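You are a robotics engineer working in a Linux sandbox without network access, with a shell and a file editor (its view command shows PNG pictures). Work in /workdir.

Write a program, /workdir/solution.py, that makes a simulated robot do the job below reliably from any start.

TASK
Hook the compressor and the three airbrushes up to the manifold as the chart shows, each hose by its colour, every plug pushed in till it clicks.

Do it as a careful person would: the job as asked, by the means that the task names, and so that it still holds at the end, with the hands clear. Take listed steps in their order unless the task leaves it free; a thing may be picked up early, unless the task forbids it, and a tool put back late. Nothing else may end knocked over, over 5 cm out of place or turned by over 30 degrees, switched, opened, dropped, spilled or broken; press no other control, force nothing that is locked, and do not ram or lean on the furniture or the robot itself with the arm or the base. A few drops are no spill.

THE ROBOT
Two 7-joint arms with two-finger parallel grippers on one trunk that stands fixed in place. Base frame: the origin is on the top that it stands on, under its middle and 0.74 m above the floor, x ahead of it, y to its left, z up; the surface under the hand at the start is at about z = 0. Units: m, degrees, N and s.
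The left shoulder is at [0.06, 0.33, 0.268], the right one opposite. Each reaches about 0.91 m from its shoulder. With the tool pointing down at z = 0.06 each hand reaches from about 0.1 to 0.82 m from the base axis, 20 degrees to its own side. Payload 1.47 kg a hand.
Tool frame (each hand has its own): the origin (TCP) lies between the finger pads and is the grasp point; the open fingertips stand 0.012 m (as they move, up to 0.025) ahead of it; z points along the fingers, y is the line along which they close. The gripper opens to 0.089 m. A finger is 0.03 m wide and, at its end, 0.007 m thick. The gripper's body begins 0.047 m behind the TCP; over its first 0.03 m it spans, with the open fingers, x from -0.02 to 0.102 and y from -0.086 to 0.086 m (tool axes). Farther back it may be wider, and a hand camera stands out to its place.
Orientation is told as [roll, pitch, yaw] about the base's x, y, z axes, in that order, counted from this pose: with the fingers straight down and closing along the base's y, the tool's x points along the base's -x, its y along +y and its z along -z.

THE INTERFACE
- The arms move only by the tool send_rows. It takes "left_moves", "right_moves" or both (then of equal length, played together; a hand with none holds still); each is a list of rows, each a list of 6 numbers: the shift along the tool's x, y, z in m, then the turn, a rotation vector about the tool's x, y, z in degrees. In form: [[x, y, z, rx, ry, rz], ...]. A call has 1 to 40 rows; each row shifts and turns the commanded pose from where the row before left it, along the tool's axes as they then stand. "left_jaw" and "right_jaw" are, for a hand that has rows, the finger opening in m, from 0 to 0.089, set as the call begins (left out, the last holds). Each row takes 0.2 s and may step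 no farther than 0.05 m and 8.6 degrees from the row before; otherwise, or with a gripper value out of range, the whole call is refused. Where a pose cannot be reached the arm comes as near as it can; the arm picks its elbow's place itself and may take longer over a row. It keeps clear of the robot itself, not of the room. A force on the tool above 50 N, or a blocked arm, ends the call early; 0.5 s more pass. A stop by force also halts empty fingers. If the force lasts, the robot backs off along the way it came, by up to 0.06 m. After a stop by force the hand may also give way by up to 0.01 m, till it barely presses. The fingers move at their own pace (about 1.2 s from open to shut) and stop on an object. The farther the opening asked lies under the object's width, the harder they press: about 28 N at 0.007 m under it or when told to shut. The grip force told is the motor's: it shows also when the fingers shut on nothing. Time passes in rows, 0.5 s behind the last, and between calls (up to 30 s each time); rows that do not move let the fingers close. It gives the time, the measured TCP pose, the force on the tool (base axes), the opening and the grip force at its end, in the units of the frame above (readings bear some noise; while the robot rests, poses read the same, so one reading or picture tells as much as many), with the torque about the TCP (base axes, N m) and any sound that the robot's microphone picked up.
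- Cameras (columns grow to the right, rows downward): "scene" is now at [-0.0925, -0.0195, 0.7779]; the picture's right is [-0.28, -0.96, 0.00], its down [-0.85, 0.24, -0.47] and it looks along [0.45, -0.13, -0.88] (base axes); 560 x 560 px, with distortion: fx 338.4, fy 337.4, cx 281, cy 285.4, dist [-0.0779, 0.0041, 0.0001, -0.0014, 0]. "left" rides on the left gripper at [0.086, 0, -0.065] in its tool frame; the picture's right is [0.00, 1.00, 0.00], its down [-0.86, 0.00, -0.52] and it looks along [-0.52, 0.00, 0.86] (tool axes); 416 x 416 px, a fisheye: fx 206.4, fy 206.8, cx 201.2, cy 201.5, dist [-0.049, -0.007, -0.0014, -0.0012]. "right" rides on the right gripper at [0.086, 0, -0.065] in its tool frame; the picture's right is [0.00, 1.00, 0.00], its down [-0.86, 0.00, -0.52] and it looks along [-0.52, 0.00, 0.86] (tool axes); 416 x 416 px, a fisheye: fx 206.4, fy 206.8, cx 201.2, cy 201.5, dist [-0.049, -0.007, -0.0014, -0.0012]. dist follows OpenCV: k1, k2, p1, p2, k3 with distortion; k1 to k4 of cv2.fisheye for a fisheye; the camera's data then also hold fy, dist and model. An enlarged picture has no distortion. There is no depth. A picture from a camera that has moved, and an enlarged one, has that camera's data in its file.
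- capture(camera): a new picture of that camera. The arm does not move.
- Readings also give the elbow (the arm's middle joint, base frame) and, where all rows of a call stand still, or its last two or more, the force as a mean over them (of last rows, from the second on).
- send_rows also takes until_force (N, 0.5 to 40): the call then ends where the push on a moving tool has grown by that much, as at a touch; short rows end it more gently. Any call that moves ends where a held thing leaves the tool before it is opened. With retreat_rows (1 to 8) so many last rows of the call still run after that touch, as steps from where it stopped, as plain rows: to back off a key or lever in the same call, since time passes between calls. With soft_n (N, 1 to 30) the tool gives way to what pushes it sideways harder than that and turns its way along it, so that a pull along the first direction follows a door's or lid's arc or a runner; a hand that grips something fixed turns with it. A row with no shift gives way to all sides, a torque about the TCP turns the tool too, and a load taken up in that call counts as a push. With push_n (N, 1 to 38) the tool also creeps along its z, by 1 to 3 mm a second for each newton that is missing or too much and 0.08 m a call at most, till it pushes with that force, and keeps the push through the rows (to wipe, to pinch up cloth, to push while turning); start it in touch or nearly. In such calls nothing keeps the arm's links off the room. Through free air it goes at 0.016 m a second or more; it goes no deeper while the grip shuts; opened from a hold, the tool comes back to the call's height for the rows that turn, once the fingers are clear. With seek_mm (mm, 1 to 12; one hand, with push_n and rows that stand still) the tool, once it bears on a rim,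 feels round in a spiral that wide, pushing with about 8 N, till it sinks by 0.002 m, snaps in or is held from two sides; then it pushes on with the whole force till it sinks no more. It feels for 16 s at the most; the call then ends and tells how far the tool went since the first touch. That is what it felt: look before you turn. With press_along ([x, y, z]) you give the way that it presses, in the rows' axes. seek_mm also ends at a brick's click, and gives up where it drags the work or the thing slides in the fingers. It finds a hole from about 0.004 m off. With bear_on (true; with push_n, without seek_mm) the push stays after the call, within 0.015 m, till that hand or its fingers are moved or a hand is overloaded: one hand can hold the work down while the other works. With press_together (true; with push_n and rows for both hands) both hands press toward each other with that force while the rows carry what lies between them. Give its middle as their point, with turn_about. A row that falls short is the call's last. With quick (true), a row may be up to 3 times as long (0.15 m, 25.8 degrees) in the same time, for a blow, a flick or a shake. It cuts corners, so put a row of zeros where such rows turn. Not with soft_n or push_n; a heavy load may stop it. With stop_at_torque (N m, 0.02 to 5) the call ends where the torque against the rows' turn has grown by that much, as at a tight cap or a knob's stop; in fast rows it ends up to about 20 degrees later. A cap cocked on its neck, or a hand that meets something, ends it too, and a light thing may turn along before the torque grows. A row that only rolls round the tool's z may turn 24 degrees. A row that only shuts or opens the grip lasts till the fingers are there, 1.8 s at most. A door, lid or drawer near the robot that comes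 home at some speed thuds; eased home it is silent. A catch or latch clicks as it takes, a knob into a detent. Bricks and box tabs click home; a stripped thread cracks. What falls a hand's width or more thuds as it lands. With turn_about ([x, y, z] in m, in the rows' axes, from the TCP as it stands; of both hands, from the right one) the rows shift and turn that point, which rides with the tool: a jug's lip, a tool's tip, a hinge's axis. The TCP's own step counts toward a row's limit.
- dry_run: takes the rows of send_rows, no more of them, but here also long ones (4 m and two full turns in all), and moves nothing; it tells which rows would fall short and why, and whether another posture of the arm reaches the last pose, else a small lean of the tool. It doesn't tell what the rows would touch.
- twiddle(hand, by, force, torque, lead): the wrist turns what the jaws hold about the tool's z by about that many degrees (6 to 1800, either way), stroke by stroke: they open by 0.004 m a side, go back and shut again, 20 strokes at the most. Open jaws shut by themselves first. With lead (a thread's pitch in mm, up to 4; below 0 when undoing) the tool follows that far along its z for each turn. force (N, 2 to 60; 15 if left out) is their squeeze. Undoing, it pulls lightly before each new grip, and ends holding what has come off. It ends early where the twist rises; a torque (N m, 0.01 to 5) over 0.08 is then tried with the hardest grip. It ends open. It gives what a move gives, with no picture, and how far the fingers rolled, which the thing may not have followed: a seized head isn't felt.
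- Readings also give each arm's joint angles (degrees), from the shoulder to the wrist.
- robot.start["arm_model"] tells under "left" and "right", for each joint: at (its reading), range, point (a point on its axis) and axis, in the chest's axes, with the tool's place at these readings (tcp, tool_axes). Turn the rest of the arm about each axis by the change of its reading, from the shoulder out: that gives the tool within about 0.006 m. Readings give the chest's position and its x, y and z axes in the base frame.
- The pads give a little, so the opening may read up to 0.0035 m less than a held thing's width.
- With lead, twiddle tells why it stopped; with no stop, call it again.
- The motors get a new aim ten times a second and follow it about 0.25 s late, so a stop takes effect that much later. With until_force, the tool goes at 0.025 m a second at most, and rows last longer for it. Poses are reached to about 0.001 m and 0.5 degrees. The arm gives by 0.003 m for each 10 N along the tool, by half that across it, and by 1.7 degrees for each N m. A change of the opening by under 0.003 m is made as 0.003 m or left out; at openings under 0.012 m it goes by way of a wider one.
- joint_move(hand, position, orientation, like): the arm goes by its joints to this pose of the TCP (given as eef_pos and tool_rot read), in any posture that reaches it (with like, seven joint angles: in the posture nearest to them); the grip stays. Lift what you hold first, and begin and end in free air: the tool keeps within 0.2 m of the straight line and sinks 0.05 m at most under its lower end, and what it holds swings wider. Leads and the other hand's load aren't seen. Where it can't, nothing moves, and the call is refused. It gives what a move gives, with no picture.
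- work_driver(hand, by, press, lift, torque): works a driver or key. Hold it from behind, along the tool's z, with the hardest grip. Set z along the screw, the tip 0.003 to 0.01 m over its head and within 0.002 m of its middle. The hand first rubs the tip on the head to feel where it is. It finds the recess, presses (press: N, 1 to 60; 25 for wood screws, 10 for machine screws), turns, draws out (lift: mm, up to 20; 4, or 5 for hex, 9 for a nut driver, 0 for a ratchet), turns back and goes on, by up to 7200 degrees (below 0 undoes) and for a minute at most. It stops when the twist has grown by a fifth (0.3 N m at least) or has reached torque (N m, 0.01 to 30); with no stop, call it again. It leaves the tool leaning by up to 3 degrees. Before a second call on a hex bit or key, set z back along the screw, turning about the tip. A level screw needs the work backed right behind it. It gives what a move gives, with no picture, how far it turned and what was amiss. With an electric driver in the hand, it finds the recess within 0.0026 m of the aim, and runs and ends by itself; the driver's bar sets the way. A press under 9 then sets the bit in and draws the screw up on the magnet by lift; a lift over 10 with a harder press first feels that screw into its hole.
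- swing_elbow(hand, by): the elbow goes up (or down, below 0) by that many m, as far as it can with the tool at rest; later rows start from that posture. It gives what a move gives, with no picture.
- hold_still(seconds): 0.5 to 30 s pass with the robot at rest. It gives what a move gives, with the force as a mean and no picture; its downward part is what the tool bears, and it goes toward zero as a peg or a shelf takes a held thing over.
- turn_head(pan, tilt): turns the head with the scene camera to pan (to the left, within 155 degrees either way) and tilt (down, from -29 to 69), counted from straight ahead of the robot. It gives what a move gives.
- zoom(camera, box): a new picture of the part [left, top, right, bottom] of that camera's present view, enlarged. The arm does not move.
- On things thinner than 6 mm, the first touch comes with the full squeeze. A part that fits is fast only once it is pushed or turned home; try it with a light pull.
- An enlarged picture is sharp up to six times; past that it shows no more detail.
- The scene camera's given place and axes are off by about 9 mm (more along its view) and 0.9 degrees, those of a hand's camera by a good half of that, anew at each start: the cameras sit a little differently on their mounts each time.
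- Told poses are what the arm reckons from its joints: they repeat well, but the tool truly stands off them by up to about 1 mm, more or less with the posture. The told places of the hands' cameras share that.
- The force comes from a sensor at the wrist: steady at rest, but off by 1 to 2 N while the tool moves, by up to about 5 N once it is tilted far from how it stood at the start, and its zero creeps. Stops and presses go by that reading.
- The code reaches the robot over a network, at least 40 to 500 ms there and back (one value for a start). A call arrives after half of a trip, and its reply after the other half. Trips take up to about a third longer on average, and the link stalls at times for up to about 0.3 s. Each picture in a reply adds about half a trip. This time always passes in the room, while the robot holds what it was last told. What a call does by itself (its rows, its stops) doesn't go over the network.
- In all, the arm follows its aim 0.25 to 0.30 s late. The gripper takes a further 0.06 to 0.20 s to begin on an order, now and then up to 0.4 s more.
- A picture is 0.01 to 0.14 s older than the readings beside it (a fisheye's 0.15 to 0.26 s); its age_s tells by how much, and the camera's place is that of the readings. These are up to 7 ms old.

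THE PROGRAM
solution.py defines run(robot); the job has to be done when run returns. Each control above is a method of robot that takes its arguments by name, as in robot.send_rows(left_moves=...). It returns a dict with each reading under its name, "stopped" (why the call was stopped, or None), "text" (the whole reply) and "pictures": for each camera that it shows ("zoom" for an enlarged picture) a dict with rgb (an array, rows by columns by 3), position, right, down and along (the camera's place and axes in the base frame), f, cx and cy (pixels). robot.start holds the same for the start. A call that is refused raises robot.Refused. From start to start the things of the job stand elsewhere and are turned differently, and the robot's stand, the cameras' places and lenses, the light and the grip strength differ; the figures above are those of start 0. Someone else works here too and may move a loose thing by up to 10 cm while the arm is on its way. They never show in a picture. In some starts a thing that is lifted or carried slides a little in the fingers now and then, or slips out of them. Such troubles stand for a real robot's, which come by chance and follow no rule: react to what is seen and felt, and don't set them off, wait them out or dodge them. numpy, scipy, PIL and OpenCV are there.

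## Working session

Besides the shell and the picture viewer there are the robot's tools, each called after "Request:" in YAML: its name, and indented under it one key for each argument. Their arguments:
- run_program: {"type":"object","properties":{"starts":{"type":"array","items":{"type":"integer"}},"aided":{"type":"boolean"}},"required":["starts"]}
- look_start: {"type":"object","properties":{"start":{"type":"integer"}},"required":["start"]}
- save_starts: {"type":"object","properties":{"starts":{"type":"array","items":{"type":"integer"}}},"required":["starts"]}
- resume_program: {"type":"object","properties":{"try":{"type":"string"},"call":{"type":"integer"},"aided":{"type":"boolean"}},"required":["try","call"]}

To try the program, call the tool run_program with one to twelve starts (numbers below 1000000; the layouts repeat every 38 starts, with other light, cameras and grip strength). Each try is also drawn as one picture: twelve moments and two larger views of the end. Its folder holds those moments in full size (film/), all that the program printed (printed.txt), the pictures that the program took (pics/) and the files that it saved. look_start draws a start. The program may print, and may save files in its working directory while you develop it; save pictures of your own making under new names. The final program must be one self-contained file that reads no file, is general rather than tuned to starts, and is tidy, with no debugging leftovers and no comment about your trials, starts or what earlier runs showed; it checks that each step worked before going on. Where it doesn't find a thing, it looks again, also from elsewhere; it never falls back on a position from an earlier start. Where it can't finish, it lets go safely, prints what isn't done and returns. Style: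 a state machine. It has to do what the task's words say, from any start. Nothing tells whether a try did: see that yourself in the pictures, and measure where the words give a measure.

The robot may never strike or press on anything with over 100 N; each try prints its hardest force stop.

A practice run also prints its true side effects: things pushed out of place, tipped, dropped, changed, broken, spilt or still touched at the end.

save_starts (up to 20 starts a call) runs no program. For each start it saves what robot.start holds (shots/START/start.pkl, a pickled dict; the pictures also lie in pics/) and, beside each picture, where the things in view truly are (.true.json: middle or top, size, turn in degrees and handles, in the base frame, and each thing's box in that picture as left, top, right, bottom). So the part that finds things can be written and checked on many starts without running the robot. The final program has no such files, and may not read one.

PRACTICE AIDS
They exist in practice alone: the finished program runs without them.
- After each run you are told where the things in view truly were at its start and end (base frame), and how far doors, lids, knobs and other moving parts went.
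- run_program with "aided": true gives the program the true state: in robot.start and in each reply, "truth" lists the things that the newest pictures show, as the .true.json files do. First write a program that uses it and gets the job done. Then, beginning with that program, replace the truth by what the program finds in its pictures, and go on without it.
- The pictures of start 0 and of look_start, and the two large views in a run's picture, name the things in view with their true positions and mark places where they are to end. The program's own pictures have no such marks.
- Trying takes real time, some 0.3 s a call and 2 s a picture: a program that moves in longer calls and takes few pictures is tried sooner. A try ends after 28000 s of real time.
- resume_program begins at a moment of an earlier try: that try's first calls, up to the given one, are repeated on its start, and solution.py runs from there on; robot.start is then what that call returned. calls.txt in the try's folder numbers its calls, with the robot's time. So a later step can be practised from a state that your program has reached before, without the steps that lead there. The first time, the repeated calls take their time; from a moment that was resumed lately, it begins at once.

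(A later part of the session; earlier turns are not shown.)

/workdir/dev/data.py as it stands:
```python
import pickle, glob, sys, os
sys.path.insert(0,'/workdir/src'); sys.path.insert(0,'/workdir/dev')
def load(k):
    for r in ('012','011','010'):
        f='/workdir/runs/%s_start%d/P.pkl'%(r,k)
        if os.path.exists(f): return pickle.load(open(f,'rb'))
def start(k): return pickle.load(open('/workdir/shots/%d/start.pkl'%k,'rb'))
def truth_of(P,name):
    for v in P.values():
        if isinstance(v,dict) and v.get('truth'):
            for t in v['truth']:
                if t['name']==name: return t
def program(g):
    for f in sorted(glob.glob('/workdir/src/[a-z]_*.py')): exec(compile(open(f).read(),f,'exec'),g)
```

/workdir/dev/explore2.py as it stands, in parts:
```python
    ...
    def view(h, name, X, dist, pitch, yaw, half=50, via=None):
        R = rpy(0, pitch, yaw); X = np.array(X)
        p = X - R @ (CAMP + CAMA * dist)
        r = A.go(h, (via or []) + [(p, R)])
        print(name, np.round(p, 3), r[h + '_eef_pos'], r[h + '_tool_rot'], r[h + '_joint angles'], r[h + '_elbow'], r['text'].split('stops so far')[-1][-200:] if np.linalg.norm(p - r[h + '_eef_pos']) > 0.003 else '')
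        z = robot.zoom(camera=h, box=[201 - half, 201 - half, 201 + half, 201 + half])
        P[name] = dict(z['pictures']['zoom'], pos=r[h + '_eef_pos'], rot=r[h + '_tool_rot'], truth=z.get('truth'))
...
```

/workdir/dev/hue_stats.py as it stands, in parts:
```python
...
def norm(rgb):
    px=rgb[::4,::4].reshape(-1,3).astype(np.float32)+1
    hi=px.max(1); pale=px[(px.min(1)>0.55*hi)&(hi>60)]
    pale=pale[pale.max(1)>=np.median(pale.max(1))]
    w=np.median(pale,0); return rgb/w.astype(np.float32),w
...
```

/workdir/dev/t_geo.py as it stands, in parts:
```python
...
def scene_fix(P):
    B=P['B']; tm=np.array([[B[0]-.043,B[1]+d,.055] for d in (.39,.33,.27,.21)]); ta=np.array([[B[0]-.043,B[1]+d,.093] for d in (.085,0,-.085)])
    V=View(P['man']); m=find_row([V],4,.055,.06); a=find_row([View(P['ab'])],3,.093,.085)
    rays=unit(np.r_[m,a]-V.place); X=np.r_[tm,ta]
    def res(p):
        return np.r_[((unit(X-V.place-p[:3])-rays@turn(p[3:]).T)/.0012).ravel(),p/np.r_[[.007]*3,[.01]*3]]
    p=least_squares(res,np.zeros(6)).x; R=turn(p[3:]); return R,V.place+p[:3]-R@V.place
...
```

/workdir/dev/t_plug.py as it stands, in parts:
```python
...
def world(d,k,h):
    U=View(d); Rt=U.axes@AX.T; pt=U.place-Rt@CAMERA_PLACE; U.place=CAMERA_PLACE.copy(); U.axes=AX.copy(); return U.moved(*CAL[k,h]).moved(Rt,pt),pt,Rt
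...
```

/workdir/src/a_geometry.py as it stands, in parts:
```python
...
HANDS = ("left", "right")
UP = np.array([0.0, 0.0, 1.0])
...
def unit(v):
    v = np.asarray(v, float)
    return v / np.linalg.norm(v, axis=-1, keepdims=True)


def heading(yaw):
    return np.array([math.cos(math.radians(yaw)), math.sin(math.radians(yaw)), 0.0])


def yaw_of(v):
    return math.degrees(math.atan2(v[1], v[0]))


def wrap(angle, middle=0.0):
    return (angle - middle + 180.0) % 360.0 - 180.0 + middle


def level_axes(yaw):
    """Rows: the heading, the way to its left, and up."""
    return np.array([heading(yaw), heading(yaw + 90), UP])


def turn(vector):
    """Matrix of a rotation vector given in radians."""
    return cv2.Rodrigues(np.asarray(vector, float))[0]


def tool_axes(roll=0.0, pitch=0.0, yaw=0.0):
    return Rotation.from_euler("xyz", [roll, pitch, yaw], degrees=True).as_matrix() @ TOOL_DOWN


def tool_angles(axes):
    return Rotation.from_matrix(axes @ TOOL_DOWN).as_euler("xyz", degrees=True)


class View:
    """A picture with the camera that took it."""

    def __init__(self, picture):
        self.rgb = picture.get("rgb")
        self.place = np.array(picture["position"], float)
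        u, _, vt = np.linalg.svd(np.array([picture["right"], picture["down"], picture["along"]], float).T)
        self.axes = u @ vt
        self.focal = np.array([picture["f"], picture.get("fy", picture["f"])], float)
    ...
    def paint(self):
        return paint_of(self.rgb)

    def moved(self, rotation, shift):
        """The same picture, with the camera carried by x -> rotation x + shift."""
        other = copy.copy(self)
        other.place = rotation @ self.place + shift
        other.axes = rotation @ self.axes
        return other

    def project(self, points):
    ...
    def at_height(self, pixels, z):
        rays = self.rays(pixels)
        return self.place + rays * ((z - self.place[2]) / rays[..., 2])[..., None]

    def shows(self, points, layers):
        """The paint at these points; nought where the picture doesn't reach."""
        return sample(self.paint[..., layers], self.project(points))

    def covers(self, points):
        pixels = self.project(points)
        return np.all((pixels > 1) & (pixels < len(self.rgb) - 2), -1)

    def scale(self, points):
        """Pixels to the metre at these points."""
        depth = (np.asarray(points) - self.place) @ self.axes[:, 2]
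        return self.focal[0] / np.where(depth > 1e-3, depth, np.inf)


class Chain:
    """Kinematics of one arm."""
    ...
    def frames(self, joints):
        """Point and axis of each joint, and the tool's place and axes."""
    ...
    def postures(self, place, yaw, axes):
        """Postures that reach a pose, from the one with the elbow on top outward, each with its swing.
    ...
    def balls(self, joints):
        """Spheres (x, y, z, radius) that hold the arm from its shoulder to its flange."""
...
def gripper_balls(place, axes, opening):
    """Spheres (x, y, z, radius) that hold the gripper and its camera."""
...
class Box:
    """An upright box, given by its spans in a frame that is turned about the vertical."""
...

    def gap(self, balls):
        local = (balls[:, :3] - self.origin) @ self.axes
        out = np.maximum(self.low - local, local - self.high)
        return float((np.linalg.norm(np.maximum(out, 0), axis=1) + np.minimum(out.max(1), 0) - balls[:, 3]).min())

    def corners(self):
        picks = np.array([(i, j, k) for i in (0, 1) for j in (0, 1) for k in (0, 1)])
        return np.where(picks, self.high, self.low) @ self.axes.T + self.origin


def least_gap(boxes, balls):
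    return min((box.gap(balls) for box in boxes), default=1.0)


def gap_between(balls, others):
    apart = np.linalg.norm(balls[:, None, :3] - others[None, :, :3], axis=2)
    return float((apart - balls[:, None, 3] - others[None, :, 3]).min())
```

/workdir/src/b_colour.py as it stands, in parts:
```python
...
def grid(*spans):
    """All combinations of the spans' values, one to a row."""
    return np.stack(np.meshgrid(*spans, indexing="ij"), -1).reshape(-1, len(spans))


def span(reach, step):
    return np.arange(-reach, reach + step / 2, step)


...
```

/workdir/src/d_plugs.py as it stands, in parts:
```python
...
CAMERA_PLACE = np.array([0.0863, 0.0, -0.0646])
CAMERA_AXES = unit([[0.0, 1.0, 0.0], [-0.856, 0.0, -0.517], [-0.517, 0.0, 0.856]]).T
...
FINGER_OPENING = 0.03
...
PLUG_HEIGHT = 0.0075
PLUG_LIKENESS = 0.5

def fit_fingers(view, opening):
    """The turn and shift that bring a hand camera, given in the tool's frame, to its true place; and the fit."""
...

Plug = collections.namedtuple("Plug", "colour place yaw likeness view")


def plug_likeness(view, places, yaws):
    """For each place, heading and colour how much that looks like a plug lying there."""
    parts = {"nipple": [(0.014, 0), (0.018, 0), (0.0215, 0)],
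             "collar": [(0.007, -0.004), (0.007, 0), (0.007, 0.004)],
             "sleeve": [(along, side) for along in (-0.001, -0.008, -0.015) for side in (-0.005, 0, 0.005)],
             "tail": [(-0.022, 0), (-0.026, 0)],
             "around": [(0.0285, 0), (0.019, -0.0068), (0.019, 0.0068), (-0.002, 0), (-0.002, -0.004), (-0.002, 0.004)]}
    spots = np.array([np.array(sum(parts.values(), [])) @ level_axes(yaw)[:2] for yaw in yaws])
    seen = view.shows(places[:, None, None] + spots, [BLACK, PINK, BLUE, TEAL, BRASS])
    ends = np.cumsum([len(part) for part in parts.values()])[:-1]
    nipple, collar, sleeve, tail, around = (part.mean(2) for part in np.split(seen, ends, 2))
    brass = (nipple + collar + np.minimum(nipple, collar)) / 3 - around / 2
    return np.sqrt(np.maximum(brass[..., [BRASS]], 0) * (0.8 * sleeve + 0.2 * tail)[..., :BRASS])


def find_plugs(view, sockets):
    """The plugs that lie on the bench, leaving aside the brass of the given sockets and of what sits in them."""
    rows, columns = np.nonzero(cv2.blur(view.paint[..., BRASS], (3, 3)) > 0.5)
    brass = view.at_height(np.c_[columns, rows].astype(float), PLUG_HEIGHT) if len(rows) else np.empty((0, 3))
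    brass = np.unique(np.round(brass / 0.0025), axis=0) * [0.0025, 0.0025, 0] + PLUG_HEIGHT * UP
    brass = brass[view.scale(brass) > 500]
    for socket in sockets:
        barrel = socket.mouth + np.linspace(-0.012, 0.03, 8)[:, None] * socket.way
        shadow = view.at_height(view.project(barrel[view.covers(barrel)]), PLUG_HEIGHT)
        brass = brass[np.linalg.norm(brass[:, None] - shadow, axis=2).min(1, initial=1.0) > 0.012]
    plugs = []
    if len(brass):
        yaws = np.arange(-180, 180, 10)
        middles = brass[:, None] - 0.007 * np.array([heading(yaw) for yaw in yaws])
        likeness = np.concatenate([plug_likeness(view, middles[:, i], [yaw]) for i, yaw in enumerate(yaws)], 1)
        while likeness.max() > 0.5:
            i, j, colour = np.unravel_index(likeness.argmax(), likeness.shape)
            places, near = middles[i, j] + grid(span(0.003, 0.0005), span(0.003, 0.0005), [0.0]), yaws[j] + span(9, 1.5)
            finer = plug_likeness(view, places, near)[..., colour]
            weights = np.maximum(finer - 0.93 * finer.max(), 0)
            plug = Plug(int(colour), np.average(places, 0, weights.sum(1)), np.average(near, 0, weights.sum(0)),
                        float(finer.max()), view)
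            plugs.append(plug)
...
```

```bash
cd /workdir && python3 - <<'EOF'
s=open('src/d_plugs.py').read()
s=s[:s.index('Plug = collections')]
s+='''Plug = collections.namedtuple("Plug", "colour place yaw likeness view")
PLUG_PARTS = ([(0.014, 0), (0.018, 0), (0.0215, 0)],
              [(0.007, -0.004), (0.007, 0), (0.007, 0.004)],
              [(along, side) for along in (-0.001, -0.008, -0.015) for side in (-0.005, 0, 0.005)] + [(-0.024, 0)] * 2,
              [(0.0295, 0), (0.0295, 0), (0.02, -0.0072), (0.02, 0.0072), (-0.003, 0), (-0.003, 0)],
              [(along, side) for along in (-0.012, -0.028) for side in (-0.014, 0.014)])


def plug_likeness(view, places, yaws):
    """For each place, heading and colour how much that looks like a plug lying there."""
    spots = np.array([np.array(sum(PLUG_PARTS, [])) @ level_axes(yaw)[:2] for yaw in yaws])
    seen = view.shows(places[:, None, None] + spots, [BLACK, PINK, BLUE, TEAL, BRASS])
    ends = np.cumsum([len(part) for part in PLUG_PARTS[:-1]])
    nipple, collar, sleeve, beside_brass, beside_sleeve = (part.mean(2) for part in np.split(seen, ends, 2))
    brass = (nipple + collar + 2 * np.minimum(nipple, collar)) / 4 * (1 - beside_brass)
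    return brass[..., [BRASS]] * (sleeve * (1 - beside_sleeve ** 2))[..., :BRASS]


def in_sight(view, points, boxes):
    """Which of these points on the bench no box hides from the camera."""
    sight = view.place - points
    lines = points[:, None] + np.arange(0.0, 0.2, 0.005)[:, None] * (sight / sight[:, 2:])[:, None]
    return ~np.any([box.distances(lines).min(1) < 0 for box in boxes], 0) & view.covers(points)


def find_plugs(view, boxes):
    """The plugs that lie on the bench outside of the boxes and their shadows."""
    rows, columns = np.nonzero(cv2.blur(view.paint[..., BRASS], (3, 3)) > 0.5)
    if not len(rows):
        return []
    brass = view.at_height(np.c_[columns, rows].astype(float), PLUG_HEIGHT)
    brass = np.unique(np.round(brass[view.scale(brass) > 500] / 0.0025), axis=0) * 0.0025
    brass = brass[in_sight(view, brass, boxes)]
    if not len(brass):
        return []
    yaws = np.arange(-180, 180, 10)
    middles = brass[:, None] - 0.007 * np.array([heading(yaw) for yaw in yaws])
    likeness = np.concatenate([plug_likeness(view, middles[:, i], [yaw]) for i, yaw in enumerate(yaws)], 1)
    plugs = []
    while likeness.max() > 0.8 * PLUG_LIKENESS and len(plugs) < 12:
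        i, j, colour = np.unravel_index(likeness.argmax(), likeness.shape)
        places, near = middles[i, j] + grid(span(0.003, 0.0005), span(0.003, 0.0005), [0.0]), yaws[j] + span(9, 1.5)
        finer = plug_likeness(view, places, near)[..., colour]
        weights = np.maximum(finer - 0.9 * finer.max(), 0)
        place, yaw = np.average(places, 0, weights.sum(1)), np.average(near, 0, weights.sum(0))
        plugs.append(Plug(int(colour), place, float(yaw), float(finer.max()), view))
        likeness[np.linalg.norm(brass - place - 0.012 * heading(yaw), axis=1) < 0.0135] = 0
        likeness[np.linalg.norm(middles - place, axis=2) < 0.012] = 0
    return [plug for plug in plugs if plug.likeness > PLUG_LIKENESS]
'''
s=s.replace("PLUG_LIKENESS = 0.5","PLUG_LIKENESS = 0.3")
open('src/d_plugs.py','w').write(s)
s=open('src/a_geometry.py').read()
s=s.replace('''    def gap(self, balls):
        local = (balls[:, :3] - self.origin) @ self.axes
        out = np.maximum(self.low - local, local - self.high)
        return float((np.linalg.norm(np.maximum(out, 0), axis=1) + np.minimum(out.max(1), 0) - balls[:, 3]).min())

    def corners(self):
        picks = np.array([(i, j, k) for i in (0, 1) for j in (0, 1) for k in (0, 1)])
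        return np.where(picks, self.high, self.low) @ self.axes.T + self.origin
''','''    def distances(self, points):
        """How far the points lie outside; below nought for those within."""
        local = (points - self.origin) @ self.axes
        out = np.maximum(self.low - local, local - self.high)
        return np.linalg.norm(np.maximum(out, 0), axis=-1) + np.minimum(out.max(-1), 0)
''')
s=s.replace("return min((box.gap(balls) for box in boxes), default=1.0)","return min(float((box.distances(balls[:, :3]) - balls[:, 3]).min()) for box in boxes)")
open('src/a_geometry.py','w').write(s)
EOF
cat > dev/t_find.py <<'EOF'
exec(open('dev/t_geo.py').read().split("if __name__=='__main__':\n  ims=[]\n  for k in (0,1,6,16)")[0])
good=[];bad=[];miss=[]
for k in range(20):
    P=load(k); C=P['C']; yaw=C['yaw']+90; S=np.array(C['centre'])-.095*heading(yaw); S[2]=.055; B=P['B']
    F=scene_fix(P)
    socks=[(np.array([B[0]-.043,B[1]+d,z]),0) for d,z in ((.39,.055),(.33,.055),(.27,.055),(.21,.055),(.085,.093),(0,.093),(-.085,.093))]+[(S,yaw)]
    boxes=[Box(m,y,(-.014,.03),(-.011,.011),(m[2]-.011,m[2]+.011)) for m,y in socks]+[Box(S,yaw,(.022,.19),(-.06,.06),(0,.105)),Box((B[0]-.043,B[1]+.3),0,(.025,.07),(-.125,.125),(0,.11)),Box((B[0]-.043,B[1]),0,(.022,.086),(-.12,.12),(0,.195))]
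    T={tuple(t['centre']):t for v in P.values() if isinstance(v,dict) and v.get('truth') for t in v['truth'] if 'plug' in t['name']}
    T=list(T.values()); got=set()
    for name,V in (('L',View(P['L']).moved(*F)),('R',View(P['R']).moved(*F)),('pr',world(P['parkright'],k,'right')[0]),('pl',world(P['parkleft'],k,'left')[0])):
        for p in find_plugs(V,boxes):
            i=min(range(len(T)),key=lambda i:np.linalg.norm(T[i]['centre']-p.place)); t=T[i]; e=np.linalg.norm((t['centre']-p.place)[:2])*1000; dy=wrap(2*(p.yaw-t['yaw']-90))/2
            ok=t['name'].split()[0]==NAMES[p.colour] and e<8
            if ok: got.add((p.colour,p.place[1]>np.mean([u['centre'][1] for u in T if u['name']==t['name']])))
            (good if ok else bad).append((round(p.likeness,2),k,name,NAMES[p.colour],round(e),round(dy)))
    if len(got)<8: miss.append((k,got))
print(len(good),sorted(good)[:14]); print(len(bad),sorted(bad)[::-1][:14]); print(miss)
EOF
python3 dev/t_find.py
```

```text
250 [(0.46, 2, 'pr', 'blue', 2, 2), (0.6, 18, 'R', 'blue', 4, -1), (0.66, 0, 'R', 'blue', 5, 1), (0.67, 2, 'pr', 'teal', 2, 1), (0.72, 5, 'R', 'black', 2, -2), (0.73, 0, 'pr', 'teal', 4, 0), (0.73, 6, 'pr', 'teal', 4, 1), (0.73, 13, 'pr', 'pink', 1, 7), (0.74, 10, 'pl', 'blue', 4, -3), (0.74, 14, 'R', 'black', 4, -3), (0.74, 16, 'R', 'teal', 3, -8), (0.74, 17, 'pr', 'teal', 2, 1), (0.75, 17, 'pl', 'blue', 4, -2), (0.76, 4, 'pl', 'blue', 2, -1)]
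166 [(0.66, 6, 'R', 'black', 313, 51), (0.66, 1, 'R', 'black', 360, 60), (0.65, 11, 'R', 'black', 375, 35), (0.64, 10, 'R', 'black', 393, 53), (0.63, 9, 'R', 'black', 518, 60), (0.62, 17, 'R', 'black', 426, 6), (0.62, 17, 'R', 'black', 271, 31), (0.62, 16, 'R', 'black', 293, 21), (0.62, 10, 'R', 'black', 295, 19), (0.62, 8, 'R', 'black', 368, 66), (0.62, 7, 'R', 'black', 302, 22), (0.62, 5, 'R', 'black', 380, 25), (0.62, 4, 'R', 'black', 404, -11), (0.62, 4, 'R', 'black', 385, -11)]
[(8, {(0, np.True_), (2, np.True_), (0, np.False_), (3, np.True_), (1, np.True_), (2, np.False_), (1, np.False_)}), (18, {(0, np.True_), (2, np.True_), (0, np.False_), (3, np.True_), (1, np.True_), (2, np.False_), (1, np.False_)})]
```

```bash
cd /workdir && cat dev/base.py dev/explore7.py dev/explore6.py; ls runs; tail -n 32 runs/007_start0/printed.txt | cut -c1-200
```

```text
import math
import numpy as np
import cv2
from scipy.spatial.transform import Rotation as Rot

DOWN = np.diag([-1.0, 1.0, -1.0])

def rpy(roll=0.0, pitch=0.0, yaw=0.0):
    return Rot.from_euler('xyz', [roll, pitch, yaw], degrees=True).as_matrix() @ DOWN

def to_rpy(R):
    return Rot.from_matrix(R @ DOWN).as_euler('xyz', degrees=True)

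class Arm:
    def __init__(s, robot):
        s.robot = robot
        s.last = robot.start
        s.cmd = {h: (np.array(robot.start[h + '_eef_pos']), rpy(*robot.start[h + '_tool_rot'])) for h in ('left', 'right')}
    def pose(s, h):
        return np.array(s.last[h + '_eef_pos']), rpy(*s.last[h + '_tool_rot'])
    def rows(s, h, way, step=0.045, turn=8.0):
        p, R = s.pose(h)
        out = []
        for q, S in way:
            q = np.array(q, float)
            rv = Rot.from_matrix(R.T @ S).as_rotvec(degrees=True)
            n = max(1, math.ceil(np.linalg.norm(q - p) / step), math.ceil(np.linalg.norm(rv) / turn))
            d = (q - p) / n
            dR = Rot.from_rotvec(rv / n, degrees=True).as_matrix()
            for i in range(n):
                out.append([float(x) for x in list(R.T @ d) + list(rv / n)])
                R = R @ dR
            p = q
        return out
    def go(s, h, way, jaw=None, step=0.045, turn=8.0, hold=0, **kw):
        rows = s.rows(h, way, step, turn) + [[0.0] * 6] * hold
        for i in range(0, len(rows), 40):
            a = {h + '_moves': rows[i:i + 40]}
            if jaw is not None: a[h + '_jaw'] = jaw
            s.last = s.robot.send_rows(**a, **kw)
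            if s.last['stopped']:
                print('STOP', s.last['stopped']); break
        return s.last

class Cam:
    def __init__(s, d):
        s.rgb = d.get('rgb'); s.p = np.array(d['position'], float)
        M = np.array([d['right'], d['down'], d['along']], float).T
        u, _, vt = np.linalg.svd(M); s.R = u @ vt
        s.f = d['f']; s.fy = d.get('fy', d['f']); s.cx = d['cx']; s.cy = d['cy']
        s.model = d.get('model'); s.dist = np.array(d['dist'], float) if d.get('dist') is not None else None
    def project(s, X):
        c = (np.asarray(X, float) - s.p) @ s.R
        if s.model == 'fisheye':
            r = np.hypot(c[..., 0], c[..., 1]) + 1e-12; t = np.arctan2(r, c[..., 2]); k = s.dist; t2 = t * t
            g = t * (1 + t2 * (k[0] + t2 * (k[1] + t2 * (k[2] + t2 * k[3])))) / r
            x, y = c[..., 0] * g, c[..., 1] * g
        else:
            x, y = c[..., 0] / c[..., 2], c[..., 1] / c[..., 2]
            if s.model == 'radial':
                k1, k2, p1, p2, k3 = s.dist; r2 = x * x + y * y; g = 1 + r2 * (k1 + r2 * (k2 + r2 * k3))
                x, y = x * g + 2 * p1 * x * y + p2 * (r2 + 2 * x * x), y * g + p1 * (r2 + 2 * y * y) + 2 * p2 * x * y
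        return np.stack([s.f * x + s.cx, s.fy * y + s.cy], -1)
    def ray(s, uv):
        uv = np.asarray(uv, float); sh = uv.shape[:-1]
        n = np.stack([(uv[..., 0] - s.cx) / s.f, (uv[..., 1] - s.cy) / s.fy], -1).reshape(-1, 1, 2)
        if s.model == 'fisheye': n = cv2.fisheye.undistortPoints(n, np.eye(3), s.dist)
        elif s.model == 'radial': n = cv2.undistortPoints(n, np.eye(3), s.dist)
        d = np.concatenate([n.reshape(-1, 2), np.ones((len(n), 1))], 1)
        d /= np.linalg.norm(d, axis=1, keepdims=True)
        return (d @ s.R.T).reshape(sh + (3,))
    def on_plane(s, uv, z=0.0):
        d = s.ray(uv)
        return s.p + d * ((z - s.p[2]) / d[..., 2])[..., None]

CAMP = np.array([0.086, 0, -0.065]); CAMA = np.array([-0.5175, 0, 0.8557])
def brief(r, h):
    keep = []
    for l in r['text'].split('\n'):
        k = l.split(':')[0]
        if k.startswith(('left_', 'right_')):
            if k.startswith(h): keep.append(l.replace(h + '_', '').replace(' ', ''))
        elif not k.startswith(('chest', 'head pan', 'left joints allow', 'right joints allow', 'clock', 'stops so far', 'hardest')): keep.append(l)
    return ' | '.join(keep)
def aim(robot, h, X, half, A):
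    p, R = A.pose(h)
    c = dict(A.robot.start['pictures'][h]); p0, R0 = np.array(robot.start[h + '_eef_pos']), rpy(*robot.start[h + '_tool_rot'])
    cam = Cam(c); cam.p = p + R @ R0.T @ (cam.p - p0); cam.R = R @ R0.T @ cam.R
    u, v = cam.project(np.array(X))
    z = robot.zoom(camera=h, box=[int(u - half), int(v - half), int(u + half), int(v + half)])
    return dict(z['pictures']['zoom'], pos=A.last[h + '_eef_pos'], rot=A.last[h + '_tool_rot'], truth=z.get('truth'), width=A.last[h + '_width'])
import pickle
def run(robot):
    A = Arm(robot); h = 'left'; R = rpy()
    p0 = np.array([0.392, -0.085, 0.0742]); P = {}
    for dy, dz in [(0,0),(1,0),(2,0),(3,0),(4,0),(-1,0),(-2,0),(-3,0),(-4,0),(0,1),(0,2),(0,3),(0,4),(0,-1),(0,-2),(0,-3),(0,-4)]:
        p = p0 + [0, dy / 1000, dz / 1000]
        A.go(h, [(p, R)], hold=1)
        a = A.last; f0 = np.array(a['left_force'])
        out = []
        for k in (0.008, 0.003, 0.003, 0.003):
            r = robot.send_rows(left_moves=[[-k / 2, 0, 0, 0, 0, 0]] * 2); A.last = r
            F = np.array(r['left_force']) - f0
            out.append('%s %s' % (np.round((np.array(r['left_eef_pos']) - [0.4, -0.085, 0.0742]) * 1000, 1).tolist(), F.round(0).astype(int).tolist()))
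            if F[0] < -9: break
        print(dy, dz, np.round((np.array(a['left_eef_pos']) - [0.4, -0.085, 0.0742]) * 1000, 1).tolist(), ' | '.join(out).replace(', ', ','))
        q, _ = A.pose(h); A.go(h, [((0.39, q[1], q[2]), R)], step=0.005)
import pickle, time
def run(robot):
    h = 'left'
    def log(tag, r):
        extra = [l for l in r['text'].split('\n') if not l.startswith(('left_', 'right_', 'chest', 'head pan', 'clock', 'left joints', 'right joints', 'stops so', 'hardest'))]
        print(tag, r['clock'], r[h + '_eef_pos'], r[h + '_tool_rot'], r.get(h + '_mean force', r[h + '_force']), r[h + '_torque'], str(extra)[:250])
    def tr():
        z = robot.zoom(camera=h, box=[160, 190, 240, 270])
        print([(x['centre'], x['yaw'], x['tilt']) for x in z['truth'] if 'pink hose' in x['name']])
    log('s', robot.start)
    for i in range(4):
        r = robot.send_rows(left_moves=[[-0.002, 0.001, -0.001, 0, 0, 0]]); log('push', r)
        if r['left_force'][0] < -41: break
    tr()
    for i in range(22):
        r = robot.send_rows(left_moves=[[0.006 if i < 4 else 0.002, -0.001 if i < 4 else 0, 0.001 if i < 4 else 0, 0, 0, 0]]); log('pull', r)
        if r['left_eef_pos'][0] < 0.392: break
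    tr()
    for i in range(1):
        r = robot.send_rows(left_moves=[[-0.002, 0, 0, 0, 0, 0]] * 20, until_force=25); log('again', r)
        r = robot.send_rows(left_moves=[[0, 0, 0, 0, 0, 0]] * 2); log('rest', r)
    tr()
002_start1
003_start0
004_start0
005_start0
006_start0
007_start0
008_start0
009_start18
009_start4
010_start0
010_start12
011_start1
011_start2
011_start3
011_start4
011_start5
011_start6
011_start7
011_start8
011_start9
012_start10
012_start11
012_start13
012_start14
012_start15
012_start16
012_start17
012_start18
012_start19
012_start2
013_start0
5 61.0 [0.5009, 0.1305, 0.0742] [0.3, -0.1, 0.2] [-0.8, -0.6, -0.6] [-0.04, -0.01, 0.04] []
6 61.8 [0.5012, 0.1298, 0.0736] [0.3, -0.1, 0.2] [-1.1, -0.3, -0.7] [-0.05, 0.01, 0.03] []
7 62.6 [0.5019, 0.1297, 0.0733] [0.3, -0.1, 0.1] [-2.0, -1.6, -0.8] [-0.05, 0.03, 0.01] []
8 63.5 [0.502, 0.1297, 0.0734] [0.3, 0.0, 0.1] [-2.3, -1.7, -1.5] [-0.07, 0.05, 0.01] []
9 64.3 [0.5028, 0.1298, 0.0732] [0.4, 0.0, 0.1] [-4.0, -0.6, 0.7] [-0.06, 0.03, -0.01] []
10 65.1 [0.5029, 0.1298, 0.0733] [0.4, 0.2, 0.1] [-4.6, -0.8, -0.2] [-0.04, 0.08, -0.01] []
11 66.1 [0.5037, 0.1297, 0.0731] [0.4, 0.1, 0.1] [-6.3, 0.0, 2.1] [-0.02, 0.06, 0.01] []
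12 66.9 [0.5047, 0.13, 0.0734] [0.5, 0.2, 0.1] [-8.9, 1.1, 3.5] [0.0, 0.07, 0.04] []
13 67.8 [0.5048, 0.1301, 0.0735] [0.4, 0.4, 0.0] [-10.0, 0.4, 2.7] [-0.01, 0.1, 0.02] []
14 68.6 [0.507, 0.1299, 0.0735] [0.4, 0.2, 0.0] [-7.3, 0.3, 1.2] [-0.02, 0.04, 0.03] []
15 69.4 [0.5072, 0.1299, 0.0735] [0.4, 0.2, 0.0] [-8.4, 0.7, 3.0] [-0.01, 0.03, 0.03] []
16 70.2 [0.5075, 0.1298, 0.0735] [0.4, 0.3, 0.0] [-10.7, 1.3, 4.3] [0.03, 0.01, 0.05] []
17 71.1 [0.508, 0.1299, 0.0734] [0.4, 0.4, -0.1] [-13.0, 1.1, 5.4] [0.0, 0.03, 0.05] []
18 71.9 [0.508, 0.1299, 0.0734] [0.5, 0.4, -0.1] [-13.6, 1.1, 5.7] [0.02, 0.05, 0.04] []
19 72.7 [0.5084, 0.1299, 0.0735] [0.5, 0.5, -0.1] [-15.3, 1.8, 6.7] [0.02, 0.05, 0.07] []
20 73.5 [0.5088, 0.1297, 0.0733] [0.6, 0.6, -0.1] [-17.0, 2.5, 7.8] [0.03, 0.1, 0.08] []
21 74.4 [0.5092, 0.1298, 0.0733] [0.6, 0.7, -0.2] [-19.1, 1.8, 8.7] [0.05, 0.13, 0.07] []
22 75.2 [0.5092, 0.1298, 0.0733] [0.6, 0.7, -0.2] [-19.8, 2.0, 8.9] [0.04, 0.13, 0.07] []
23 76.0 [0.5093, 0.1296, 0.0736] [0.6, 0.8, -0.1] [-21.4, 2.8, 9.7] [0.02, 0.15, 0.08] []
24 76.9 [0.5097, 0.1296, 0.0736] [0.7, 0.9, -0.1] [-23.6, 3.6, 10.7] [0.04, 0.17, 0.1] []
25 77.7 [0.5098, 0.1296, 0.0736] [0.7, 1.0, -0.1] [-24.6, 3.7, 11.2] [0.05, 0.17, 0.11] []
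26 78.5 [0.513, 0.1294, 0.0733] [0.6, 0.7, -0.1] [-20.6, 1.9, 8.3] [-0.03, 0.08, 0.11] []
27 79.3 [0.513, 0.1294, 0.0734] [0.6, 0.7, -0.1] [-22.8, 3.5, 10.0] [-0.05, 0.07, 0.1] []
28 80.2 [0.513, 0.1294, 0.0734] [0.6, 0.8, -0.2] [-25.5, 3.1, 11.0] [-0.06, 0.04, 0.13] []
29 81.0 [0.5151, 0.1291, 0.0733] [0.6, 0.8, -0.1] [-22.1, 2.0, 9.7] [-0.01, 0.09, 0.12] []
[([0.516, 0.13, 0.055], -91.0, 90), ([0.624, 0.13, 0.061], -90.0, 0)] ['stopped', 'text', 'clock', 'left_eef_pos', 'left_tool_rot', 'left_force', 'left_torque', 'left_width', 'left_grasp_force', 'left
pull 81.9 [0.5151, 0.1291, 0.0733] [0.6, 0.7, -0.1] [-16.7, 0.9, 5.8] [0.01, 0.13, 0.09] []
pull 82.8 [0.515, 0.1292, 0.0732] [0.5, 0.5, -0.1] [-12.2, -0.6, 3.3] [-0.01, 0.12, 0.07] []
pull 83.6 [0.515, 0.1292, 0.0732] [0.4, 0.4, -0.1] [-7.6, -0.8, 0.8] [-0.03, 0.11, 0.04] []
pull 84.4 [0.5149, 0.1292, 0.0731] [0.3, 0.2, -0.1] [-5.4, -0.3, 0.0] [-0.05, 0.1, 0.01] []
pull 85.3 [0.5149, 0.1293, 0.073] [0.2, 0.0, -0.1] [-0.6, -2.2, -2.7] [-0.07, 0.09, -0.02] []
pull 86.1 [0.5148, 0.1293, 0.073] [0.1, -0.2, 0.0] [4.5, -2.9, -5.1] [-0.1, 0.04, -0.04] []
```

```bash
cd /workdir && python3 dev/hold_search2.py 2>&1 | sed 's/np.float64//g' | cut -c1-190; python3 -c "
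import sys; sys.path.insert(0,'dev')
from data import *
s=start(0); print(s['arm_model']['left']['range']); print(s.keys()); print(s['text'][-600:])"
```

```text
0 yaw   0 [(0.029, 0, 0.0, 0.085, 30, -90, 180, 0.0), (0.037, 10, 0.0, 0.06, 30, -120, 225, 0.0), (0.04, 20, 0.0, 0.06, 30, -90, 225, 0.0)]
1 yaw   5 [(0.029, 0, 0.0, 0.06, 30, -120, 225, 20), (0.033, 10, 0.0, 0.06, 30, -120, 225, 20), (0.043, 20, 0.0, 0.06, 30, -90, 225, 0.0)]
2 yaw   2 [(0.029, 0, 0.0, 0.085, 30, -90, 180, 0.0), (0.035, 10, 0.0, 0.06, 30, -120, 225, 10), (0.041, 20, 0.0, 0.06, 30, -90, 225, 0.0)]
3 yaw  36 [(0.03, 0, 10, 0.06, 30, -90, 225, 0.0), (0.034, 10, 20, 0.06, 30, -60, 90, 30)]
4 yaw  32 [(0.036, 10, 0.0, 0.06, 30, -120, 135, 30), (0.047, 20, 10, 0.06, 30, -60, 90, 30)]
5 yaw -26 [(0.028, 10, 0.0, 0.085, 30, -120, 180, 60), (0.042, 20, 0.0, 0.06, 30, -120, 225, 30)]
6 yaw  10 [(0.031, 0, 0.0, 0.06, 30, -120, 225, 0.0), (0.031, 10, 0.0, 0.06, 30, -120, 225, 0.0), (0.045, 20, 0.0, 0.06, 30, -90, 225, 10)]
7 yaw  35 []
8 yaw -29 [(0.029, 10, 0.0, 0.085, 30, -120, 180, 0.0), (0.04, 20, 0.0, 0.06, 30, -120, 225, 50)]
9 yaw  14 [(0.028, 0, 0.0, 0.06, 30, -120, 225, 50), (0.031, 10, 0.0, 0.06, 30, -90, 225, 30)]
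10 yaw  10 [(0.031, 0, 0.0, 0.06, 30, -120, 225, 0.0), (0.031, 10, 0.0, 0.06, 30, -120, 225, 0.0), (0.045, 20, 0.0, 0.06, 30, -90, 225, 20)]
11 yaw  20 [(0.026, 0, 0.0, 0.06, 30, -120, 225, 0.0), (0.036, 10, 0.0, 0.06, 30, -120, 135, 10)]
12 yaw  35 [(0.029, 0, 0.0, 0.06, 30, -90, 225, 40), (0.034, 10, 10, 0.06, 30, -120, 135, 30)]
13 yaw  18 [(0.027, 0, 0.0, 0.06, 30, -120, 225, 0.0), (0.035, 10, 0.0, 0.06, 30, -120, 135, 10), (0.043, 20, 10, 0.06, 30, -90, 225, 30)]
14 yaw -13 [(0.024, 0, 0.0, 0.085, 30, -90, 225, 30), (0.033, 10, 0.0, 0.06, 30, -120, 225, 0.0), (0.044, 20, 0.0, 0.06, 30, -120, 225, 20)]
15 yaw  29 [(0.029, 0, 0.0, 0.085, 30, -60, 180, 0.0), (0.037, 10, 10, 0.06, 30, -90, 225, 20)]
16 yaw   1 [(0.029, 0, 0.0, 0.085, 30, -90, 180, 0.0), (0.036, 10, 0.0, 0.06, 30, -120, 225, 20), (0.04, 20, 0.0, 0.06, 30, -90, 225, 20)]
17 yaw  -4 [(0.038, 10, 0.0, 0.06, 30, -120, 225, 0.0), (0.039, 20, 0.0, 0.06, 30, -120, 225, 50)]
18 yaw -26 [(0.028, 0, 0.0, 0.085, 30, -120, 180, 10), (0.028, 10, 0.0, 0.085, 30, -120, 180, 10), (0.042, 20, 0.0, 0.06, 30, -120, 225, 10)]
19 yaw  34 [(0.029, 0, 0.0, 0.06, 30, -90, 225, 0.0), (0.035, 10, 10, 0.06, 30, -120, 135, 20)]
[[-175.0, 175.0], [-116.0, 118.0], [-175.0, 175.0], [-3.0, 181.0], [-175.0, 175.0], [-95.0, 178.0], [-175.0, 175.0]]
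dict_keys(['stopped', 'text', 'clock', 'left_eef_pos', 'left_tool_rot', 'left_force', 'left_torque', 'left_width', 'left_grasp_force', 'left_joint angles', 'left_elbow', 'right_eef_pos', 'right_tool_rot', 'right_force', 'right_torque', 'right_width', 'right_grasp_force', 'right_joint angles', 'right_elbow', 'chest position', 'chest axes', 'head pan, tilt', 'pictures', 'arm_model'])
 0.0, 0.0]
left_torque: [0.0, 0.0, 0.0]
left_width: 0.0889
left_grasp_force: 0.1
left_joint angles: [32.2, -7.9, 8.5, 108.6, 1.2, 79.1, -139.6]
left_elbow: [0.0649, 0.3179, 0.5648]
right_eef_pos: [0.3734, -0.2728, 0.3451]
right_tool_rot: [0.0, 0.0, 0.0]
right_force: [0.0, 0.0, 0.0]
right_torque: [0.0, 0.0, 0.0]
right_width: 0.0889
right_grasp_force: 0.1
right_joint angles: [72.6, -46.3, -39.7, 124.4, -27.5, 93.9, -139.3]
right_elbow: [0.037, -0.515, 0.5002]
chest position: [0.0, 0.0001, 0.2681]
chest axes: [[1.0, 0.0004, 0.0], [-0.0004, 1.0, 0.0], [0.0, 0.0, 1.0]]
head pan, tilt: [-16.0, 62.1]
```

```bash
cd /workdir && python3 - <<'EOF'
s=open('src/d_plugs.py').read()
s=s.replace("(1 - beside_sleeve ** 2)","(1 - beside_sleeve)").replace("PLUG_LIKENESS = 0.3","PLUG_LIKENESS = 0.4")
s+='''

def clutter(view, place, yaw, inner):
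    """How much of the room that two fingers need beside something is taken up by hoses or plugs."""
    sides = [grid(span(0.017, 0.001), side * np.arange(inner, 0.0245, 0.001)) for side in (-1, 1)]
    spots = place * [1, 1, 0] + 0.004 * UP + np.array(sides) @ level_axes(yaw)[:2]
    return float(view.shows(spots, [BLACK, PINK, BLUE, TEAL, BRASS]).max(2).mean(1).max())
'''
open('src/d_plugs.py','w').write(s)
s=open('src/a_geometry.py').read()
s=s.replace('''class View:''','''class Pose(collections.namedtuple("Pose", "place yaw lean", defaults=[np.zeros(3)])):
    """A tool pose: the fingers point down at a yaw that counts whole turns, then lean by a rotation vector."""

    @property
    def axes(self):
        return turn(np.radians(self.lean)) @ tool_axes(yaw=self.yaw)

    def shifted(self, shift):
        return self._replace(place=self.place + shift)

    def at_height(self, z):
        return self.shifted((z - self.place[2]) * UP)

    def toward(self, other, share):
        return Pose(*(mine + share * (theirs - mine) for mine, theirs in zip(self, other)))


class View:''')
open('src/a_geometry.py','w').write(s)
EOF
cat > src/e_robot.py <<'EOF'


# ---------------------------------------------------------------- the robot

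ARM_STIFFNESS = 1550.0
PARKS = {"left": Pose(np.array([0.29, 0.35, 0.31]), 80.0), "right": Pose(np.array([0.33, -0.52, 0.29]), -90.0)}


class Setback(Exception):
    """A step didn't work out."""


class Rig:
    """The robot with its newest readings, what it has heard and the boxes that it keeps clear of."""

    def __init__(self, robot):
        self.robot = robot
        self.readings = dict(robot.start)
        self.heard = []
        self.boxes = [Box((0, 0), 0, (-1, 2), (0.53, 2), (0, 2))]
        self.scene = View(robot.start["pictures"]["scene"])
        self.correction = (np.eye(3), np.zeros(3))
        self.arms = {hand: Arm(self, hand) for hand in HANDS}

    def call(self, control, **arguments):
        try:
            reply = getattr(self.robot, control)(**arguments)
        except self.robot.Refused as refusal:
            raise Setback(f"{control} was refused: {refusal}") from None
        self.readings.update(reply)
        sounds = " ".join(line for line in reply["text"].splitlines() if line.startswith("heard"))
        self.heard += [sound for sound in ("snap", "pop") if sound in sounds]
        return reply

    def zoom(self, camera, view, point, reach):
        """An enlarged picture of what lies within reach of a point."""
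        size = len(view.rgb)
        half = int(np.clip(reach * view.scale(point), size / 12, size / 2))
        column, row = np.clip(view.project(point), half, size - half).astype(int).tolist()
        box = [column - half, row - half, column + half, row + half]
        return View(self.call("zoom", camera=camera, box=box)["pictures"]["zoom"])

    def face(self, pan, tilt):
        """Turns the head; the scene camera's correction turns with it."""
        self.call("turn_head", pan=pan, tilt=tilt)
        before, self.scene = self.scene, View(self.call("capture", camera="scene")["pictures"]["scene"])
        carry = self.scene.axes @ before.axes.T
        rotation, shift = self.correction
        offset = carry @ (rotation @ before.place + shift - before.place)
        rotation = carry @ rotation @ carry.T
        self.correction = rotation, self.scene.place + offset - rotation @ self.scene.place

    def look(self, point, reach):
        return self.zoom("scene", self.scene.moved(*self.correction), np.array(point), reach).moved(*self.correction)

    def overview(self):
        return View(self.call("capture", camera="scene")["pictures"]["scene"]).moved(*self.correction)


class Arm:
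    """One arm with its gripper and camera."""

    def __init__(self, rig, hand):
        self.rig, self.hand = rig, hand
        self.chain = Chain(rig.readings["arm_model"][hand], np.array(rig.readings["chest position"]))
        self.camera = View(rig.readings["pictures"][hand])
        self.camera.place, self.camera.axes = CAMERA_PLACE, CAMERA_AXES
        self.correction = (np.eye(3), np.zeros(3))

    def reading(self, name):
        return np.array(self.rig.readings[f"{self.hand}_{name}"], float)

    @property
    def other(self):
        return next(arm for arm in self.rig.arms.values() if arm is not self)

    @property
    def joints(self):
        return self.reading("joint angles")

    @property
    def opening(self):
        return float(self.reading("width"))

    @property
    def pose(self):
        place, axes = self.reading("eef_pos"), tool_axes(*self.reading("tool_rot"))
        lean = np.cross(-UP, axes[:, 2])
        lean *= math.acos(np.clip(-axes[2, 2], -1, 1)) / max(np.linalg.norm(lean), 1e-9)
        about = self.chain.side * (self.joints[6] + 180 - self.joints[0] - self.joints[2])
        return Pose(place, wrap(yaw_of(turn(-lean) @ -axes[:, 0]), about), np.degrees(lean))

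    def natural_yaw(self, yaw):
        """The same heading, counted so that this arm's last joint can get there."""
        return wrap(yaw, self.chain.side * 135)

    # Planning

    def balls(self):
        pose = self.pose
        return np.r_[self.chain.balls(self.joints), gripper_balls(pose.place, pose.axes, self.opening)]

    def room(self, balls, others):
        return min(least_gap(self.rig.boxes, balls), gap_between(balls, others))

    def posture(self, pose, near=None, others=None):
        """The easiest joint angles that reach a pose and the room that they leave, or None."""
        others = self.other.balls() if others is None else others
        hand_room = self.room(gripper_balls(pose.place, pose.axes, FINGER_OPENING), others)
        choices = []
        for swing, joints in self.chain.postures(pose.place, pose.yaw, pose.axes) if hand_room > 0 else []:
            slack, room = self.chain.slack(joints), self.room(self.chain.balls(joints), others)
            if slack > 4 and room > 0:
                cost = swing + 4 * max(0, 20 - slack) + 1500 * max(0, 0.05 - room)
                cost += 0 if near is None else 0.5 * np.abs(joints - near)[:6].max()
                choices.append((cost, joints, min(room, hand_room)))
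        return min(choices, key=lambda choice: choice[0])[1:] if choices else None

    def plan(self, poses):
        """Short hops along the straight lines through these poses, each with its posture; or None."""
        start, joints, hops = self.pose, self.joints, []
        for goal in poses:
            count = max(np.linalg.norm(goal.place - start.place) / 0.17, abs(goal.yaw - start.yaw) / 50,
                        np.linalg.norm(goal.lean - start.lean) / 25)
            for share in np.linspace(0, 1, math.ceil(count) + 1)[1:] if count > 0.02 else []:
                pose = start.toward(goal, share)
                found = self.posture(pose, joints)
                if found is None or not self.passes(joints, found[0]):
                    return None
                joints = found[0]
                hops.append((pose, joints))
            start = goal
        return hops

    def passes(self, start, end):
        others = self.other.balls()
        for joints in np.linspace(start, end, 6)[1:-1]:
            place, axes = self.chain.frames(joints)[2:]
            if self.room(np.r_[self.chain.balls(joints), gripper_balls(place, axes, FINGER_OPENING)], others) < 0:
                return False
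        return True

    # Moving

    def travel(self, goal):
        """Goes to a pose through free air: straight if it can, else by way of the open middle of the bench."""
        start = self.pose
        top = max(start.place[2], goal.place[2])
        routes = [[goal], [start.at_height(top), goal.at_height(top), goal]]
        for ahead, rise in itertools.product((0.3, 0.25, 0.36), (0.0, 0.08)):
            bends = [Pose(np.array([ahead, end.place[1], top + rise]), end.yaw) for end in (start, goal)]
            routes += [[bends[0].toward(bends[1], 0.5), goal], bends + [goal]]
        hops = next((hops for hops in map(self.plan, routes) if hops is not None), None)
        if hops is None:
            raise Setback(f"the {self.hand} arm finds no way")
        for pose, joints in hops:
            self.act("joint_move", hand=self.hand, position=pose.place.tolist(),
                     orientation=tool_angles(pose.axes).tolist(), like=joints.tolist())

    def act(self, control, **arguments):
        stopped = self.rig.call(control, **arguments)["stopped"]
        if stopped:
            raise Setback(f"the {self.hand} arm was stopped: {stopped}")

    def rows_to(self, goal, step):
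        start = self.pose
        twist = Rotation.from_matrix(start.axes.T @ goal.axes).as_rotvec()
        count = math.ceil(max(np.linalg.norm(goal.place - start.place) / step, np.linalg.norm(twist) / 0.1, 1))
        return [np.r_[(start.axes @ turn(twist * i / count)).T @ (goal.place - start.place), np.degrees(twist)] / count
                for i in range(count)]

    def moves(self, rows):
        return {f"{self.hand}_moves": np.array(rows, float).tolist()}

    def glide(self, goal, step=0.02):
        """Goes straight to a pose near by."""
        self.act("send_rows", **self.moves(self.rows_to(goal, step)))

    def feel(self, goal, force):
        """Goes slowly toward a pose; tells whether it got there without a touch."""
        return not self.rig.call("send_rows", until_force=force, **self.moves(self.rows_to(goal, 0.005)))["stopped"]

    def nudge(self, shift):
        """Shifts the commanded pose, whatever holds the tool back, and gives the force on it at rest."""
        count = math.ceil(np.linalg.norm(shift) / 0.004) or 1
        self.act("send_rows", **self.moves([np.r_[self.pose.axes.T @ shift / count, 0, 0, 0]] * count + [np.zeros(6)]))
        return self.reading("force")

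    def jaw(self, opening):
        self.act("send_rows", **self.moves([np.zeros(6)]), **{f"{self.hand}_jaw": opening})

    def park(self):
        if np.linalg.norm(self.pose.place - PARKS[self.hand].place) > 0.01:
            self.travel(PARKS[self.hand])

    # Looking

    def look(self, point, reach):
        """An enlarged picture around a point. The view also holds the tool's place and axes at that time."""
        pose = self.pose
        view = self.rig.zoom(self.hand, self.camera.moved(*self.correction).moved(pose.axes, pose.place), point, reach)
        turned = Rotation.from_matrix(view.axes @ CAMERA_AXES.T).as_matrix()
        place = view.place - turned @ CAMERA_PLACE
        view = view.moved(turned.T, -turned.T @ place).moved(*self.correction).moved(turned, place)
        view.tool = place, turned
        return view

    def viewpoint(self, point, distance, yaw, pitch):
        """The pose from which the camera sees a point just past the fingertips."""
        pose = Pose(np.zeros(3), yaw, pitch * heading(yaw + 90))
        return pose.shifted(point - pose.axes @ (CAMERA_PLACE + distance * unit([-0.45, 0, 0.89])))

    def calibrate(self):
        """Finds how the camera truly sits from where it sees the fingers; tells whether they were seen well."""
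        self.correction = (np.eye(3), np.zeros(3))
        pose = self.pose
        view = self.look(pose.place + 0.008 * pose.axes[:, 2], 0.032)
        place, axes = view.tool
        *self.correction, share = fit_fingers(view.moved(axes.T, -axes.T @ place), self.opening)
        return share > 0.7
EOF
grep -n "def hz" -A2 dev/collect2.py; python3 -c "
import sys; sys.path.insert(0,'dev')
from data import *; program(globals())
P=load(0); d=P['fingleft']; print({k:v for k,v in d.items() if k not in ('rgb','truth')}); print({k:v for k,v in start(0)['pictures']['left'].items() if k not in ('rgb','truth')})
V=View(start(0)['pictures']['left']); V.place,V.axes=CAMERA_PLACE,CAMERA_AXES; print(V.scale(np.array([0,0,.008])), V.project(np.array([0,0,.008])))"
```

```text
38:    def hz(s, h, X, pad):
39-        p, R = s.pose(h); return s.zoom(h, s.mount[h].moved(R, p), [X], pad)
40-
{'position': array([0.336 , 0.0659, 0.2643]), 'right': array([-0.985 ,  0.1728,  0.0019]), 'down': array([0.1491, 0.8441, 0.5151]), 'along': array([ 0.0875,  0.5075, -0.8572]), 'f': 550.3, 'cx': 212.2, 'cy': -14.9, 'age_s': 0.197, 'cam': 'left', 'pos': [0.3503, 0.1504, 0.1998], 'rot': [0.1, 0.1, 80.1], 'width': 0.0304}
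{'position': array([0.3035, 0.0399, 0.3952]), 'right': array([-0.0011,  1.    , -0.0025]), 'down': array([0.8551, 0.0023, 0.5185]), 'along': array([ 0.5185, -0.0015, -0.8551]), 'f': 206.4, 'cx': 201.2, 'cy': 201.5, 'fy': 206.8, 'dist': array([-0.049 , -0.007 , -0.0014, -0.0012]), 'model': 'fisheye', 'age_s': 0.194}
1933.283627932557 [201.2        268.98109065]
```

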